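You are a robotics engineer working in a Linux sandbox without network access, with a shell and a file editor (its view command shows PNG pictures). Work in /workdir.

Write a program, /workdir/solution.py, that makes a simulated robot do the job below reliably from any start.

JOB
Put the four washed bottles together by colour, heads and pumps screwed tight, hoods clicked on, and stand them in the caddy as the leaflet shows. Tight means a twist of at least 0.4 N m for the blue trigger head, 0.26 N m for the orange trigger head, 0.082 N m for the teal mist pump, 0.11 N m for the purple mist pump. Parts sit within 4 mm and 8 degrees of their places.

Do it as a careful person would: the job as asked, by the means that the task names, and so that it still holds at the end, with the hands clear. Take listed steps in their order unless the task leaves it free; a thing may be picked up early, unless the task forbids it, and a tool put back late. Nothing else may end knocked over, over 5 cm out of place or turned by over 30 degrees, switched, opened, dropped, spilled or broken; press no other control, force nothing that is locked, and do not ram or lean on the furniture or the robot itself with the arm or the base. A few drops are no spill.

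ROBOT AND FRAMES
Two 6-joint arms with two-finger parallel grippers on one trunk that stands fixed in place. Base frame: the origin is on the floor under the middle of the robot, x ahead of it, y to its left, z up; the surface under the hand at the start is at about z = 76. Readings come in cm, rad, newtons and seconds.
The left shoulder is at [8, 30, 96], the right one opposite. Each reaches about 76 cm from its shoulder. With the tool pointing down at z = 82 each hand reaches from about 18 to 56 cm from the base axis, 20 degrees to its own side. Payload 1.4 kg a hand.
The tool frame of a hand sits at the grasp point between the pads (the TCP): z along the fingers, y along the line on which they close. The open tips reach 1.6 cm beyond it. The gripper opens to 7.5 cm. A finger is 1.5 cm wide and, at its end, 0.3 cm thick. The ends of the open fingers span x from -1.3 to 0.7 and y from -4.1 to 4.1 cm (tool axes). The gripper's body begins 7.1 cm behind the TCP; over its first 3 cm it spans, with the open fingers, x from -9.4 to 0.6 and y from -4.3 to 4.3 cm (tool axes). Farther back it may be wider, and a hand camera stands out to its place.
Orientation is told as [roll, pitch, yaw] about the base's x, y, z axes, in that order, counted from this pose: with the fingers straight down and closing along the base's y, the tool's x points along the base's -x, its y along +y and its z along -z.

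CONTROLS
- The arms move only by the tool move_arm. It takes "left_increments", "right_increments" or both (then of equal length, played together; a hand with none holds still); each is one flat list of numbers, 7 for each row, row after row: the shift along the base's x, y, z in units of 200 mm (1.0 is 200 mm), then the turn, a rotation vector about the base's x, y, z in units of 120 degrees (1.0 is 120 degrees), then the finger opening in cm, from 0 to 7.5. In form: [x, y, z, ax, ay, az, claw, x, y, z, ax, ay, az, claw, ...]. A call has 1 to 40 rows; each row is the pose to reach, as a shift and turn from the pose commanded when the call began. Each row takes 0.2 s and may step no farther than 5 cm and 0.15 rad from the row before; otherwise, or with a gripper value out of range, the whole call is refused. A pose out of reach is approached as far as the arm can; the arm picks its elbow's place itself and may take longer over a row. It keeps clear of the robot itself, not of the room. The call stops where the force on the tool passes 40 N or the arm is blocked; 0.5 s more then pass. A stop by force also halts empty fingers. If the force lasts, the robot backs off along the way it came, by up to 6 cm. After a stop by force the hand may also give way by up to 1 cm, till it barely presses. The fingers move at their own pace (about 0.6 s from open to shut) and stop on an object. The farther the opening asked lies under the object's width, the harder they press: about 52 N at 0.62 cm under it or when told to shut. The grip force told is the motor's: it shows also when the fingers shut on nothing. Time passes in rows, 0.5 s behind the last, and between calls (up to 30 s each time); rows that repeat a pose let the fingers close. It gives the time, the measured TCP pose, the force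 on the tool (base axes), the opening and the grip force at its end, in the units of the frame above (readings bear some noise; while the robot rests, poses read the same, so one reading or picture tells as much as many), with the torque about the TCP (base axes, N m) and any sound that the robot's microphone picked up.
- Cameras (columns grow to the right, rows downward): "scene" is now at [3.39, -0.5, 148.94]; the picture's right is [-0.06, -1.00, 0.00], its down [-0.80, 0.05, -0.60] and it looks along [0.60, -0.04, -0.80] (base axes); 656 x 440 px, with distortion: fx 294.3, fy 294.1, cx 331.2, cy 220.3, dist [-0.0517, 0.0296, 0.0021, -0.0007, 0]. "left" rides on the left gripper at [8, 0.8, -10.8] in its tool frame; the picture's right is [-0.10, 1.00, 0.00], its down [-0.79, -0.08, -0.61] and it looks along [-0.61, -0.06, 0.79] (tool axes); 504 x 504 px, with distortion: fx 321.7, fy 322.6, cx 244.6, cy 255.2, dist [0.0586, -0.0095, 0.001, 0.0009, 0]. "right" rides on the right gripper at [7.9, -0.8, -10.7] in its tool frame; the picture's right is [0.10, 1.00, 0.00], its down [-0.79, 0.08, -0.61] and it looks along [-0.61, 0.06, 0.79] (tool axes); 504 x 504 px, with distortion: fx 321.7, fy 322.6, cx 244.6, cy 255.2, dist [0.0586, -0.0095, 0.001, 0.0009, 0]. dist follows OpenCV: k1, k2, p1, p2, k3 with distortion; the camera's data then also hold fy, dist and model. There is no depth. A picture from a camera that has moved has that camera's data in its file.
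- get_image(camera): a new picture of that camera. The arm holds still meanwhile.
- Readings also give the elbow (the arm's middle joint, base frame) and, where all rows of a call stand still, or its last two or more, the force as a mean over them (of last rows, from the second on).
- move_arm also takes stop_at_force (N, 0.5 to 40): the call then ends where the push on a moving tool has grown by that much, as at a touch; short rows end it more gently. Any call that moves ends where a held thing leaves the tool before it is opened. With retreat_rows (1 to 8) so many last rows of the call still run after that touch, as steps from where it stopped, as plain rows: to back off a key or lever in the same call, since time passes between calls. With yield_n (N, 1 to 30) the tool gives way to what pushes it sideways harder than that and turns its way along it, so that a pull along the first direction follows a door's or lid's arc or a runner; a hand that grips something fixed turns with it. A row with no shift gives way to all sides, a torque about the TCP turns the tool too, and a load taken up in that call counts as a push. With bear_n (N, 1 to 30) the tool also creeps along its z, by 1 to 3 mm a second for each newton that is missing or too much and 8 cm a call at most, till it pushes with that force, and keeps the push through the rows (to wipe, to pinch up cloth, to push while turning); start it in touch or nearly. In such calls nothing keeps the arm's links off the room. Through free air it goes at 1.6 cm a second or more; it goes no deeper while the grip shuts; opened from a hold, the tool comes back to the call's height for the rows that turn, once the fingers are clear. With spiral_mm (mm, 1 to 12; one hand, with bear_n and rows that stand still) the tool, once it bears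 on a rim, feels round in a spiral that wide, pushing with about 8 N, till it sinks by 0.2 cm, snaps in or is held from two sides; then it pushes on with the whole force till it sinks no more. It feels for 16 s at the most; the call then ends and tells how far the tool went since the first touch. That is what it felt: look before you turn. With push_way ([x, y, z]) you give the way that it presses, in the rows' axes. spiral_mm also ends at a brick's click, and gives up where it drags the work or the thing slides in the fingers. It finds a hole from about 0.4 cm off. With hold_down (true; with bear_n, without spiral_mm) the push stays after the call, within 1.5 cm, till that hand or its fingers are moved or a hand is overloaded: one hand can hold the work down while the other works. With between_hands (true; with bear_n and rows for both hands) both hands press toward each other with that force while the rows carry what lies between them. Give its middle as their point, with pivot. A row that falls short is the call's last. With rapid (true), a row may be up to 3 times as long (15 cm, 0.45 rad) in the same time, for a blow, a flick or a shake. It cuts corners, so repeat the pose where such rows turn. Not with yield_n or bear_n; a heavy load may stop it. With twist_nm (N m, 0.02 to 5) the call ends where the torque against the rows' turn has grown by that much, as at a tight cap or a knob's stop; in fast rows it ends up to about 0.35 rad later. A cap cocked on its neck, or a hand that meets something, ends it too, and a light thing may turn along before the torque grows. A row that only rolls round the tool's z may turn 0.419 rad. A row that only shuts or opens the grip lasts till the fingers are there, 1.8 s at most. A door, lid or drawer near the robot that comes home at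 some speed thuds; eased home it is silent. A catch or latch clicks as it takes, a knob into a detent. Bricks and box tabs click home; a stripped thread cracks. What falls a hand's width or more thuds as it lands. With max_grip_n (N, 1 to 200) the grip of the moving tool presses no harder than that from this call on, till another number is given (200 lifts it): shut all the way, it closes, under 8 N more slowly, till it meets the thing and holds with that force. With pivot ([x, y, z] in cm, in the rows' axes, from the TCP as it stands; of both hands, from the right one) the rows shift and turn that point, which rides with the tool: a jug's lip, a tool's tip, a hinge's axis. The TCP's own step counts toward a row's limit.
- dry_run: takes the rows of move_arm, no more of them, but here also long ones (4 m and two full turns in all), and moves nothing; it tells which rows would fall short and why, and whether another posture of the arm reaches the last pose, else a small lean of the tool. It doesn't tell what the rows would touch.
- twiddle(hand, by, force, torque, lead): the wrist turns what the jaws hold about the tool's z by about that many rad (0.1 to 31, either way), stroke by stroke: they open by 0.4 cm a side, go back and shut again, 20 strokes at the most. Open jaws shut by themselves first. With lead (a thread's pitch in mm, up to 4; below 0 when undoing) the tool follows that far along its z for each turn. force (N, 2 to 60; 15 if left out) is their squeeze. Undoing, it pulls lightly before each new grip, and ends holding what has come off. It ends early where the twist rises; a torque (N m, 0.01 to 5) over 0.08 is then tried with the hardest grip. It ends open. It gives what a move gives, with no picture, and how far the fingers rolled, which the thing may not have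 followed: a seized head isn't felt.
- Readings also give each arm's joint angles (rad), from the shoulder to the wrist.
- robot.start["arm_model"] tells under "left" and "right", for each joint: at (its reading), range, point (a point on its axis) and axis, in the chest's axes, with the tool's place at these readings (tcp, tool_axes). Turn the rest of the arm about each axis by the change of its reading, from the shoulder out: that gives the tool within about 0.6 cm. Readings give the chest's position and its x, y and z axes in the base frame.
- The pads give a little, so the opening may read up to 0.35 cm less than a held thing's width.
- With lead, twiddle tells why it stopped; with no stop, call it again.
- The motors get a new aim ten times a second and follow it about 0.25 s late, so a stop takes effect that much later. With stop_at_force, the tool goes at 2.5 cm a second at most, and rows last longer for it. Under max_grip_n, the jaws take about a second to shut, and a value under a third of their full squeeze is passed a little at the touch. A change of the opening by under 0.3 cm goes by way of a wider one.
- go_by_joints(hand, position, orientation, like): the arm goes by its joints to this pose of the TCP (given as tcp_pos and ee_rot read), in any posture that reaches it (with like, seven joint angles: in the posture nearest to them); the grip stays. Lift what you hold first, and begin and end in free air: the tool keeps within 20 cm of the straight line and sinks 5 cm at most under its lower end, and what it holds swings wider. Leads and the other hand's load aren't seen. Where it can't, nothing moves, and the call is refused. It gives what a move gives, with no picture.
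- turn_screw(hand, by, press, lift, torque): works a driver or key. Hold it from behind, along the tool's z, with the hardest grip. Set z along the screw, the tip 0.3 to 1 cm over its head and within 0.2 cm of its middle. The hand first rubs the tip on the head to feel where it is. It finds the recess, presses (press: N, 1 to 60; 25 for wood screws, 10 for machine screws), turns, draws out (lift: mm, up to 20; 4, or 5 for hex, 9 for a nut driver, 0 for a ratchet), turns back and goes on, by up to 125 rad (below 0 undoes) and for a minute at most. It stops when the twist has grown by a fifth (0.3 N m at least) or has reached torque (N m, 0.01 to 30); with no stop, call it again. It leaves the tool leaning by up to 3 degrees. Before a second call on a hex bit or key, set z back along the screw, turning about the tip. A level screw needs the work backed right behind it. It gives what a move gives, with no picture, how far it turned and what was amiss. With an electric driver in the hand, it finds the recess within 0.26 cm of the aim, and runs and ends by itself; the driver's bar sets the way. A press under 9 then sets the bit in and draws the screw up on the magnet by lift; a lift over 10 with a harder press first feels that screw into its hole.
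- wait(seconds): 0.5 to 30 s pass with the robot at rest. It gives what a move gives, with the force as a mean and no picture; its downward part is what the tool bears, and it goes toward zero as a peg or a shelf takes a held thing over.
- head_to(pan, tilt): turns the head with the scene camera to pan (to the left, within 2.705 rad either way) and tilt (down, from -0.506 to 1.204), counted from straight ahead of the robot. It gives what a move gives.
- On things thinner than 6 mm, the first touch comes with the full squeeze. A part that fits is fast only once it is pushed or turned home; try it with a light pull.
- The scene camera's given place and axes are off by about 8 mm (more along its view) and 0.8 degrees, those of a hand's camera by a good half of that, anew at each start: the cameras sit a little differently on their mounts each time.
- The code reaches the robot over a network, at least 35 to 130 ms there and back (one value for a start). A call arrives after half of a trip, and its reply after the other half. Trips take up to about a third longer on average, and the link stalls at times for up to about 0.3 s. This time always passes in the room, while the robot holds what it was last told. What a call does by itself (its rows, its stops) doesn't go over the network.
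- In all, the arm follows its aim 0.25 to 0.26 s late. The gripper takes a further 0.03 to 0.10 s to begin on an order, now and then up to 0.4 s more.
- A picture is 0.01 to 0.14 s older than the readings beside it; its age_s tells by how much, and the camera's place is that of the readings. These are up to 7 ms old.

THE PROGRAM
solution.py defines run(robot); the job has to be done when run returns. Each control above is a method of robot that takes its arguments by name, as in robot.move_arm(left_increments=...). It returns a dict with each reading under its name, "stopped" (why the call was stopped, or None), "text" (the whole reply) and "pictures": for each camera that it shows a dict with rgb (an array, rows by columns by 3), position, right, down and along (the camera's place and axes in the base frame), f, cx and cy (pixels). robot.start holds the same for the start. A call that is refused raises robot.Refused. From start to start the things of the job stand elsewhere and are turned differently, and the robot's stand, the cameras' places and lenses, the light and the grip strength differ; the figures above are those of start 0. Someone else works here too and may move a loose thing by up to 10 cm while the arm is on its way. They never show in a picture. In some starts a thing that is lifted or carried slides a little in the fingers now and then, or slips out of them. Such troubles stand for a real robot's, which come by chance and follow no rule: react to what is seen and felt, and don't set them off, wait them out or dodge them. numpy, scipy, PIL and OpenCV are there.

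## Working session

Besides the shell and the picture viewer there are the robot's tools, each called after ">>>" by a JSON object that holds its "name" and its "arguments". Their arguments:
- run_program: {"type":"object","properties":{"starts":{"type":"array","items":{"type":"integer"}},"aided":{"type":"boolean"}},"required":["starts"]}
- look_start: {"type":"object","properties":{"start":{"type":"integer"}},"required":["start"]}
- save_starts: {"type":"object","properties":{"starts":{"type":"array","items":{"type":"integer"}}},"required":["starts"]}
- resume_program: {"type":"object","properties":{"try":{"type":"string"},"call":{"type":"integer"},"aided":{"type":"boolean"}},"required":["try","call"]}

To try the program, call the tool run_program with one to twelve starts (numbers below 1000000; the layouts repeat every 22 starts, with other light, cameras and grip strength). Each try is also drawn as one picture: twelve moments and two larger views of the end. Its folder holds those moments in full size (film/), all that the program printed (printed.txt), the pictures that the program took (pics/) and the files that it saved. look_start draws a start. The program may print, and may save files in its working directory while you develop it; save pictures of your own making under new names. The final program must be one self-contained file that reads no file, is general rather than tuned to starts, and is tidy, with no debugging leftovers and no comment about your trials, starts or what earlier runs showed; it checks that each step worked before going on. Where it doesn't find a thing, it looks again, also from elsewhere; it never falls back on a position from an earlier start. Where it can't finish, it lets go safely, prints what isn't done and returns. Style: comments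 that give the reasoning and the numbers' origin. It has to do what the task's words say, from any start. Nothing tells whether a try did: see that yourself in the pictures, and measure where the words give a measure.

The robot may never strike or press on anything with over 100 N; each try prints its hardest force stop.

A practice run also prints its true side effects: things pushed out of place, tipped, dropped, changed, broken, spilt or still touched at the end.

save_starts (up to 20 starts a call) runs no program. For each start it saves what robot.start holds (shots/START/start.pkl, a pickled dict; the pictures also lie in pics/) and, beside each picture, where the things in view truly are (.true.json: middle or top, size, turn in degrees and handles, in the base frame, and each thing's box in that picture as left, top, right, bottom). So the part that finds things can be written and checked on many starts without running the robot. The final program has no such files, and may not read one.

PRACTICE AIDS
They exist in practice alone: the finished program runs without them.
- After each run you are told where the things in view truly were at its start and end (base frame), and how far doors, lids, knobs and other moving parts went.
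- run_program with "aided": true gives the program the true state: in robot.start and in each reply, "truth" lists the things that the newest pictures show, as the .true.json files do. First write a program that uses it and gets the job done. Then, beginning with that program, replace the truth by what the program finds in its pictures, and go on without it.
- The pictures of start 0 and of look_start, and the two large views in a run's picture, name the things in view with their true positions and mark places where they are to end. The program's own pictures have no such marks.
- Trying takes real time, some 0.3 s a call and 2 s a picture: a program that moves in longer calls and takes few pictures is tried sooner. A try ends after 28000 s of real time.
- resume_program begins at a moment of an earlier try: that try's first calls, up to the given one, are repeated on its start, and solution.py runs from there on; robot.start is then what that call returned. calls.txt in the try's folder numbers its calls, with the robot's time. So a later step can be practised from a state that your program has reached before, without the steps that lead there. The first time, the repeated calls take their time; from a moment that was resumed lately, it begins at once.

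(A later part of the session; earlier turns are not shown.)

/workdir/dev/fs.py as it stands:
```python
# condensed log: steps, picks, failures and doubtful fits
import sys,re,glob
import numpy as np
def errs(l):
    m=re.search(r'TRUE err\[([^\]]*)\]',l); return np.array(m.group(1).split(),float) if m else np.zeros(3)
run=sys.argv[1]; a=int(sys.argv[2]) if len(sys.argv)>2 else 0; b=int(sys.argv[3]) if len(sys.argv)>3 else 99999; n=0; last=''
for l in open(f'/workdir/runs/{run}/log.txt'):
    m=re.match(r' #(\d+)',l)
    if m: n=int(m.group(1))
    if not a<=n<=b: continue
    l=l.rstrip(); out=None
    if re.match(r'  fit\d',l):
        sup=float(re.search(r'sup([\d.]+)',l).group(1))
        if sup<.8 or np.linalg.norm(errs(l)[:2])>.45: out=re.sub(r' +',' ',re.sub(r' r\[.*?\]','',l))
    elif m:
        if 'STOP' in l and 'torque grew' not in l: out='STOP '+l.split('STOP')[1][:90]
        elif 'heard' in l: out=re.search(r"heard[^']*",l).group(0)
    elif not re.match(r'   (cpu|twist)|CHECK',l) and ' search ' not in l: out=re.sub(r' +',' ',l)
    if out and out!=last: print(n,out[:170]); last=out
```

View /workdir/v/a.png

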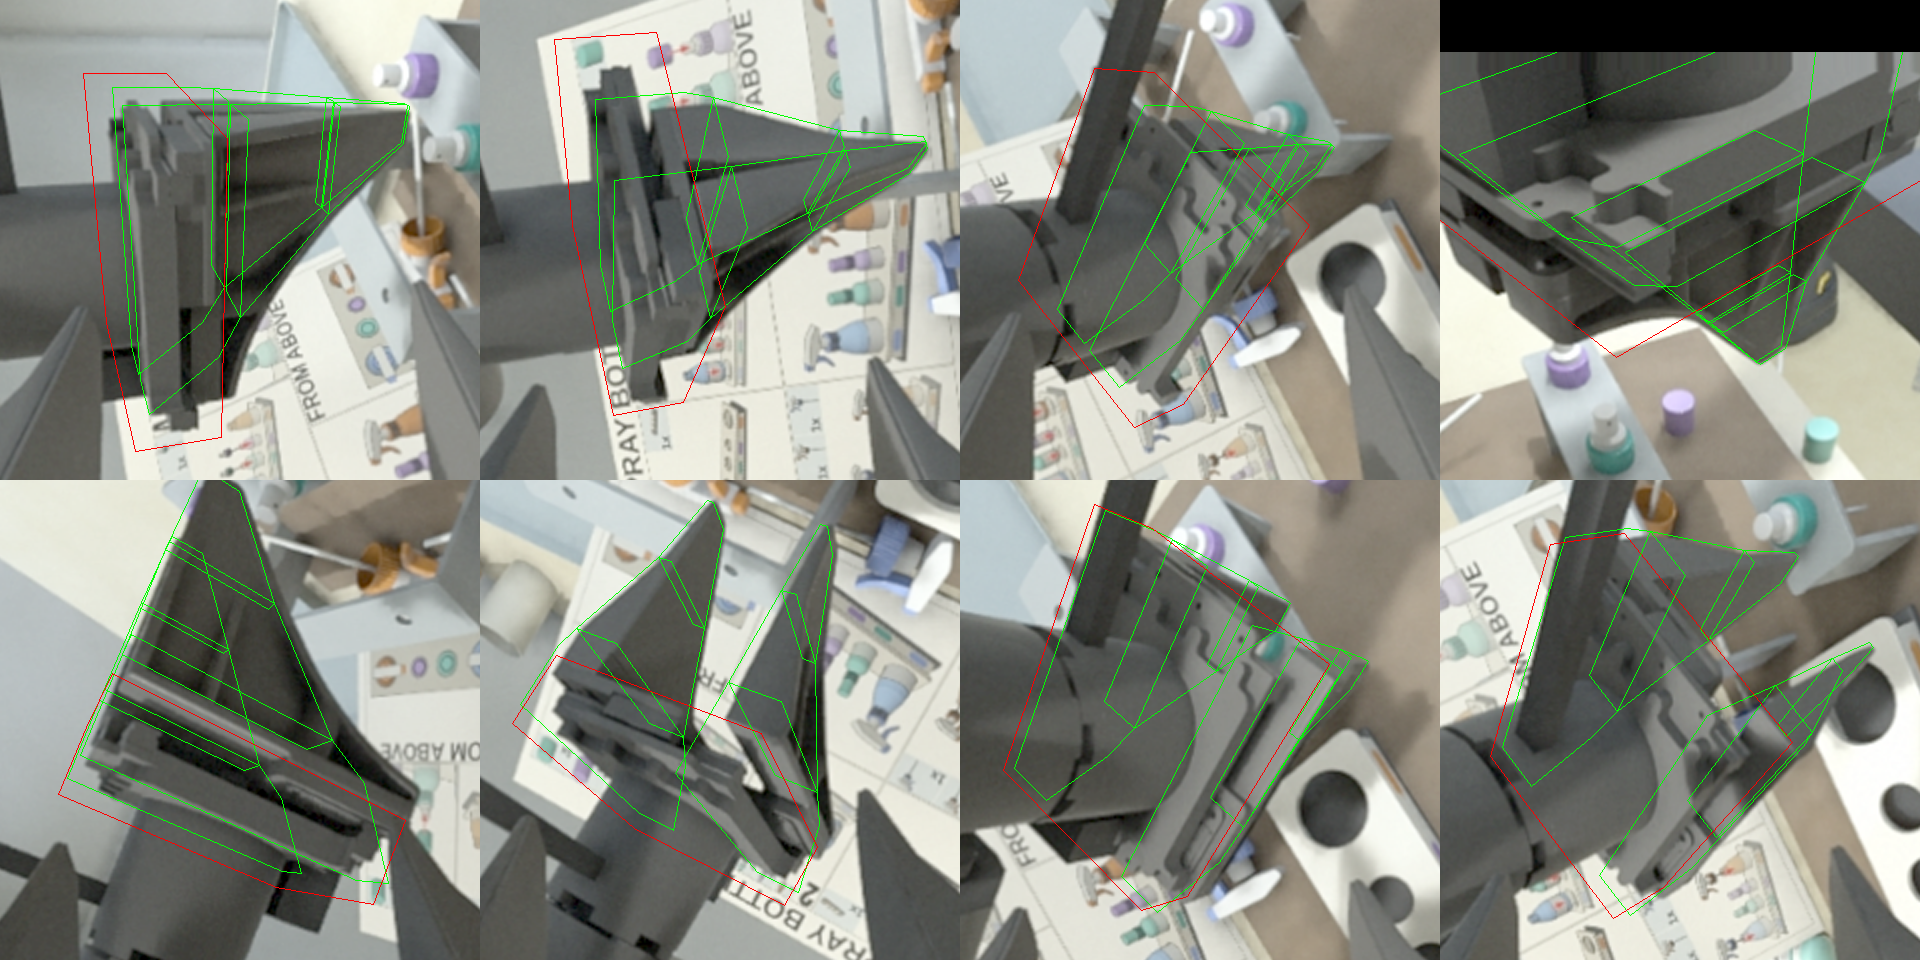

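```bash
cd /workdir/dev; python fs.py 024_start26 | grep -v "kit [lr]\|base n" | cut -c1-150 | awk 'NR<=200' | sed -n 1,125p
```

```text
17  STEP screw the teal pump on
17  PICK teal body left body m10.8 op+2.2 z3.6 | tilt20 az-106 p[-7.5 26.4 80.4] lw0.78 -> tilt21 az-130 p[-12.6 -5.4 80.2] lw0.43
45  PICK teal pump right collar m20.5 op+2.2 z1.8 | tilt1 az-164 p[ -3.9 -20. 86.3] lw0.26 -> tilt1 az150 p[-12.5 -5.5 86.7] lw0.30
75  STEP screw the teal pump on
82  hanging, standing [np.float64(1.0), np.float64(0.7397260273972602)]
82  STEP tighten the teal pump
115  STEP click the teal hood on
129  PICK teal hood right hood m18.8 op+0.9 z0.9 | tilt3 az172 p[-19.6 -12.3 77.9] lw0.93 -> tilt5 az-95 p[-12.3 -18.8 78.4] lw0.89
157  PICK teal hood right hood m18.9 op+0.9 z1.2 | tilt19 az85 p[-12.3 -18.5 78.7] lw0.49 -> tilt19 az78 p[-12.6 -17.1 78.5] lw0.31
187  PICK teal hood left hood m16.5 op+0.9 z1.8 | tilt52 az-115 p[-12.3 -16.3 78.7] lw0.24 -> tilt40 az25 p[-14.6 7.6 78.4] lw0.49
193  fit39 teal hood n68 sup0.99 d[-0.27 -0.36 -0.15] -> [-13.17 -18.56 77.64] ax[ 0.2 0.98 -0.02] TRUE err[-0.34 -0.42 -0.08] tilt90
193  FAILED the teal hood lies otherwise than it seemed
194  STEP click the teal hood on
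194  PICK teal hood right hood m18.2 op+2.2 z0.8 | tilt3 az-96 p[-13. -17.7 78.5] lw0.91 -> tilt1 az-43 p[-10.2 4.6 78.5] lw0.61
226  PICK teal hood left hood m20.3 op+1.4 z2.3 | tilt46 az-54 p[-10.7 5.9 78.5] lw0.77 -> tilt43 az-78 p[-6.1 32. 78.9] lw0.62
251  PICK teal hood left hood m17.5 op+2.2 z2.1 | tilt1 az-53 p[-5.9 31.5 78.9] lw0.82 -> tilt0 az-34 p[-14. -5.5 88. ] lw0.09
279  FAILED the left arm cannot go straight there
279  STEP screw the purple pump on
279  PICK purple body right body m10.7 op+2.2 z4.9 | tilt19 az60 p[-13.3 18.3 81.6] lw0.37 -> tilt19 az106 p[-14. -17.3 81.5] lw0.45
310  PICK purple pump right collar m20.7 op+1.4 z1.7 | tilt0 az157 p[ -4. -27. 86.3] lw0.36 -> tilt0 az1 p[-14.1 -17. 86.5] lw0.56
347  STEP screw the purple pump on
353  FAILED the robot refused a move: row 1 steps farther than a row can; nothing moved
353  STEP screw the purple pump on
361  hanging, standing [np.float64(0.9166666666666666), np.float64(0.3333333333333333)]
361  STEP tighten the purple pump
391  STEP click the purple hood on
401  PICK purple hood right hood m19.1 op+2.2 z2.3 | tilt1 az2 p[-12.4 -28.5 79.1] lw0.49 -> tilt1 az-46 p[-14.5 -21.1 88.2] lw0.58
424 heard: snap
427  STEP stand the purple bottle in the caddy
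427  PICK purple bottle right body m11.3 op+2.2 z5.2 | tilt30 az-45 p[-14.6 -20.9 82. ] lw0.27 -> tilt30 az-38 p[-0.1 -2.7 82.6] lw0.31
443  fit89 purple bottle n192 sup0.89 d[-0.01 0.01 -0.02] -> [-0.04 -3.13 81.58] ax[ 0.01 -0. 1. ] TRUE err[14.48 17.97 2.2 ] tilt0
443  fit90 purple bottle n192 sup0.91 d[-0.01 -0.04 -0.06] -> [-0.05 -3.17 81.52] ax[ 0.01 -0. 1. ] TRUE err[14.47 17.92 2.15] tilt0
450  fit91 purple bottle n191 sup0.90 d[0.03 0.02 0.1 ] -> [ 0. -2.79 77.46] ax[-0.01 0.01 1. ] TRUE err[14.44 18.35 -1.91] tilt0
450  fit92 purple bottle n193 sup0.92 d[-0.02 -0.01 -0.01] -> [-0.01 -2.79 77.46] ax[-0.02 0.01 1. ] TRUE err[14.42 18.34 -1.92] tilt0
453  fit93 purple bottle n123 sup0.99 d[ 0.01 0.04 -0.09] -> [-0.11 -2.69 77.31] ax[ 0. -0.01 1. ] TRUE err[14.41 18.39 -2.07] tilt0
453  STEP screw the blue head on
453  PICK blue body left body m8.1 op+1.9 z5.0 | tilt39 az42 p[ 5.8 37.3 81.8] lw0.82 -> tilt39 az-51 p[-13.9 -19.9 81.6] lw0.33
479  PICK blue head right shroud m18.0 op+2.2 z4.4 | tilt29 az1 p[ 6. -19.9 91. ] lw0.59 -> tilt29 az53 p[-13.6 -20.9 91.9] lw0.82
521  STEP screw the blue head on
524  fit113 blue head n275 sup0.64 d[-0.32 -0.01 -0.06] -> [-13.24 -20.52 88.32] ax[0.06 0.02 1. ] TRUE err[-0.19 -0.08 0.78] tilt0
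524  fit114 blue head n289 sup0.79 d[-0.69 -0.67 -0.15] -> [-13.55 -21.19 88.23] ax[0.04 0.02 1. ] TRUE err[-0.47 -0.74 0.69] tilt0
524  STEP screw the blue head on
524  PICK blue body right body m6.1 op+1.4 z5.8 | tilt37 az-47 p[-12.8 -20.4 82.6] lw0.27
531  fit117 blue body n153 sup0.71 d[-0. 0.01 -0.02] -> [-13.2 -20.59 76.59] ax[-0. 0.04 1. ] TRUE err[-0.11 0.14 0.06] tilt0
531  fit118 blue body n151 sup0.72 d[ 0. 0.01 -0.01] -> [-13.23 -20.61 76.6 ] ax[0. 0.04 1. ] TRUE err[-0.11 0.14 0.07] tilt0
531  fit119 blue body n150 sup0.71 d[ 0. 0.01 -0.01] -> [-13.23 -20.61 76.6 ] ax[0. 0.04 1. ] TRUE err[-0.11 0.14 0.07] tilt0
543  blue head MISSING
543  fit120 blue body n393 sup0.01 d[-0.11 0.07 0.01] -> [-18.11 -17.61 77.84] ax[-0.02 0.05 1. ] TRUE err[-0.22 0.11 0.11] tilt1
543  fit121 blue body n397 sup0.06 d[-0.39 0.43 0.14] -> [-18.47 -17.3 77.98] ax[-0.01 0.06 1. ] TRUE err[-0.51 0.46 0.24] tilt1
543  fit122 blue body n265 sup0.22 d[-0.55 0.61 -0.46] -> [-17.07 -18.67 77.92] ax[-0.27 0.33 0.91] TRUE err[-0.67 0.65 -0.36] tilt1
546  fit123 blue body n377 sup0.18 d[-0.03 -0.22 -0.09] -> [-13.26 -33.11 80.33] ax[-0.02 -0.08 1. ] TRUE err[-0.17 -0.29 0.08] tilt2
546  fit124 blue body n376 sup0.18 d[-0.16 -0.69 -0.01] -> [-13.41 -33.84 80.39] ax[-0.02 -0.04 1. ] TRUE err[-0.3 -0.76 0.16] tilt2
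546  fit125 blue body n386 sup0.30 d[-0.4 -1.63 -0.75] -> [-13.84 -35.82 79.7 ] ax[0.02 0.14 0.99] TRUE err[-0.54 -1.69 -0.58] tilt2
553  fit126 blue body n294 sup0.51 d[-0.16 -0.1 -0.03] -> [-13.53 -33.02 76.57] ax[-0. -0.01 1. ] TRUE err[-0.16 -0.1 0.04] tilt0
553  fit127 blue body n295 sup0.51 d[-0.16 -0.1 -0.03] -> [-13.52 -33.02 76.58] ax[-0.01 -0.01 1. ] TRUE err[-0.16 -0.1 0.05] tilt0
553  fit128 blue body n294 sup0.51 d[-0.16 -0.1 -0.02] -> [-13.51 -33.03 76.58] ax[-0.01 -0.01 1. ] TRUE err[-0.16 -0.09 0.05] tilt0
553  FAILED the blue body is not where it was
564  STEP screw the blue head on
564  PICK blue head right shroud m6.2 op+2.2 z4.0 | tilt0 az-120 p[-13.4 -33. 91.7] lw0.41
585  hanging, standing [np.float64(0.9736842105263158), np.float64(0.2033898305084746)]
585  STEP tighten the blue head
624  STEP stand the blue bottle in the caddy
634  PICK blue bottle right collar m9.3 op+1.4 z11.2 | tilt36 az-69 p[-12.7 -28.4 88. ] lw0.76 -> tilt37 az71 p[-0.1 9.9 88.6] lw0.44
649  fit143 blue bottle n378 sup0.84 d[-0.02 -0.05 0.03] -> [-0.11 9.58 81.17] ax[0.01 0.02 1. ] TRUE err[12.75 38.28 1.64] tilt1
649  fit144 blue bottle n377 sup0.83 d[-0.02 -0.07 0.03] -> [-0.1 9.59 81.17] ax[0.01 0.01 1. ] TRUE err[12.75 38.27 1.65] tilt1
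653  fit145 blue bottle n659 sup0.71 d[-0. 0.07 -0.01] -> [-0.13 9.72 81.11] ax[ 0. -0. 1.] TRUE err[12.7 38.32 1.58] tilt1
653  fit146 blue bottle n656 sup0.72 d[ 0. 0.08 -0.02] -> [-0.14 9.73 81.1 ] ax[ 0.01 -0. 1. ] TRUE err[12.7 38.32 1.58] tilt1
653  fit147 blue bottle n657 sup0.73 d[ 0.01 0.08 -0.03] -> [-0.14 9.74 81.09] ax[ 0.01 -0. 1. ] TRUE err[12.7 38.33 1.57] tilt1
660  fit148 blue bottle n324 sup0.82 d[-0.01 -0.13 0.04] -> [ 0.04 10.2 77.58] ax[-0.01 -0.02 1. ] TRUE err[12.79 38.68 -1.95] tilt1
660  fit149 blue bottle n326 sup0.85 d[-0.03 -0.18 0.05] -> [ 0.03 10.18 77.59] ax[-0.01 -0.02 1. ] TRUE err[12.78 38.64 -1.94] tilt1
661  fit150 blue bottle n597 sup0.76 d[ 0. 0.12 -0.1 ] -> [-0. 10.12 77.49] ax[-0. -0. 1.] TRUE err[12.78 38.72 -2.04] tilt1
661  fit151 blue bottle n599 sup0.76 d[ 0.01 0.12 -0.1 ] -> [-0. 10.12 77.49] ax[-0. 0. 1.] TRUE err[12.78 38.72 -2.04] tilt1
664  fit152 blue bottle n322 sup0.90 d[ 0.04 -0.05 0.16] -> [ 0.03 10.06 77.56] ax[-0. 0. 1.] TRUE err[12.81 38.67 -1.97] tilt1
665  fit153 blue bottle n378 sup0.82 d[-0.02 0.05 0.09] -> [-0. 10.13 77.49] ax[-0. -0. 1.] TRUE err[12.79 38.73 -2.04] tilt1
665  fit154 blue bottle n380 sup0.82 d[-0.01 0.04 0.08] -> [ 0. 10.13 77.48] ax[-0. -0. 1.] TRUE err[12.8 38.72 -2.05] tilt1
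665  STEP screw the orange head on
670  fit155 orange head n844 sup0.63 d[ 0.06 0.12 -0.13] -> [ 21.06 -47.87 78.3 ] ax[-0.39 -0.9 -0.21] TRUE err[ 0.05 0.25 -0.09] tilt102
670  FAILED the orange head is not where it was
670 STOPPED failure cap
670 cpu 113.40321750800001 MB 535
```

```bash
cd /workdir; wc -l src/*.py dev/*.py; cat solution.py
```

```text
   253 src/a_geom.py
    58 src/b_arm.py
   152 src/c_models.py
   210 src/d_view.py
    62 src/e_calib.py
   263 src/f_cell.py
   490 src/g_plan.py
   305 src/g_sight.py
   186 src/g_track.py
   191 src/h_hands.py
   302 src/i_shift.py
   201 src/j_screw.py
   156 src/k_job.py
    44 dev/ba.py
     0 dev/brief.py
    10 dev/build.py
    83 dev/drv.py
    10 dev/ed.py
    21 dev/err.py
    10 dev/err2.py
    44 dev/err3.py
    89 dev/ex.py
    30 dev/fing.py
    32 dev/fing2.py
    19 dev/fs.py
    47 dev/kin.py
    31 dev/kit.py
    26 dev/kit2.py
    25 dev/kit3.py
    14 dev/leaf.py
    71 dev/lib.py
     9 dev/logs.py
    29 dev/m1.py
     8 dev/m2.py
    11 dev/mont.py
    45 dev/parts.py
    39 dev/probe.py
    26 dev/regall.py
     8 dev/sv.py
    16 dev/t1.py
    23 dev/t2.py
    17 dev/t3.py
    16 dev/t4.py
    25 dev/t5.py
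    19 dev/t6.py
    13 dev/t7.py
    11 dev/t8.py
    44 dev/t9.py
    19 dev/top.py
    11 dev/u1.py
     6 dev/u2.py
    10 dev/u3.py
    11 dev/u4.py
    15 dev/u5.py
    11 dev/undefined.py
    26 dev/w1.py
    29 dev/w2.py
    13 dev/w3.py
    26 dev/w4.py
    45 dev/w5.py
    24 dev/w6.py
    10 dev/w7.py
    15 dev/w8.py
  4065 total
import sys
sys.path.insert(0,'/workdir/dev')
from drv import *
import probe
CAP.update(t=1500,fails=6)
run=main({2:lambda r:probe.probing(r,0),24:lambda r:probe.probing(r,1)}.get(START,lib.run))
```

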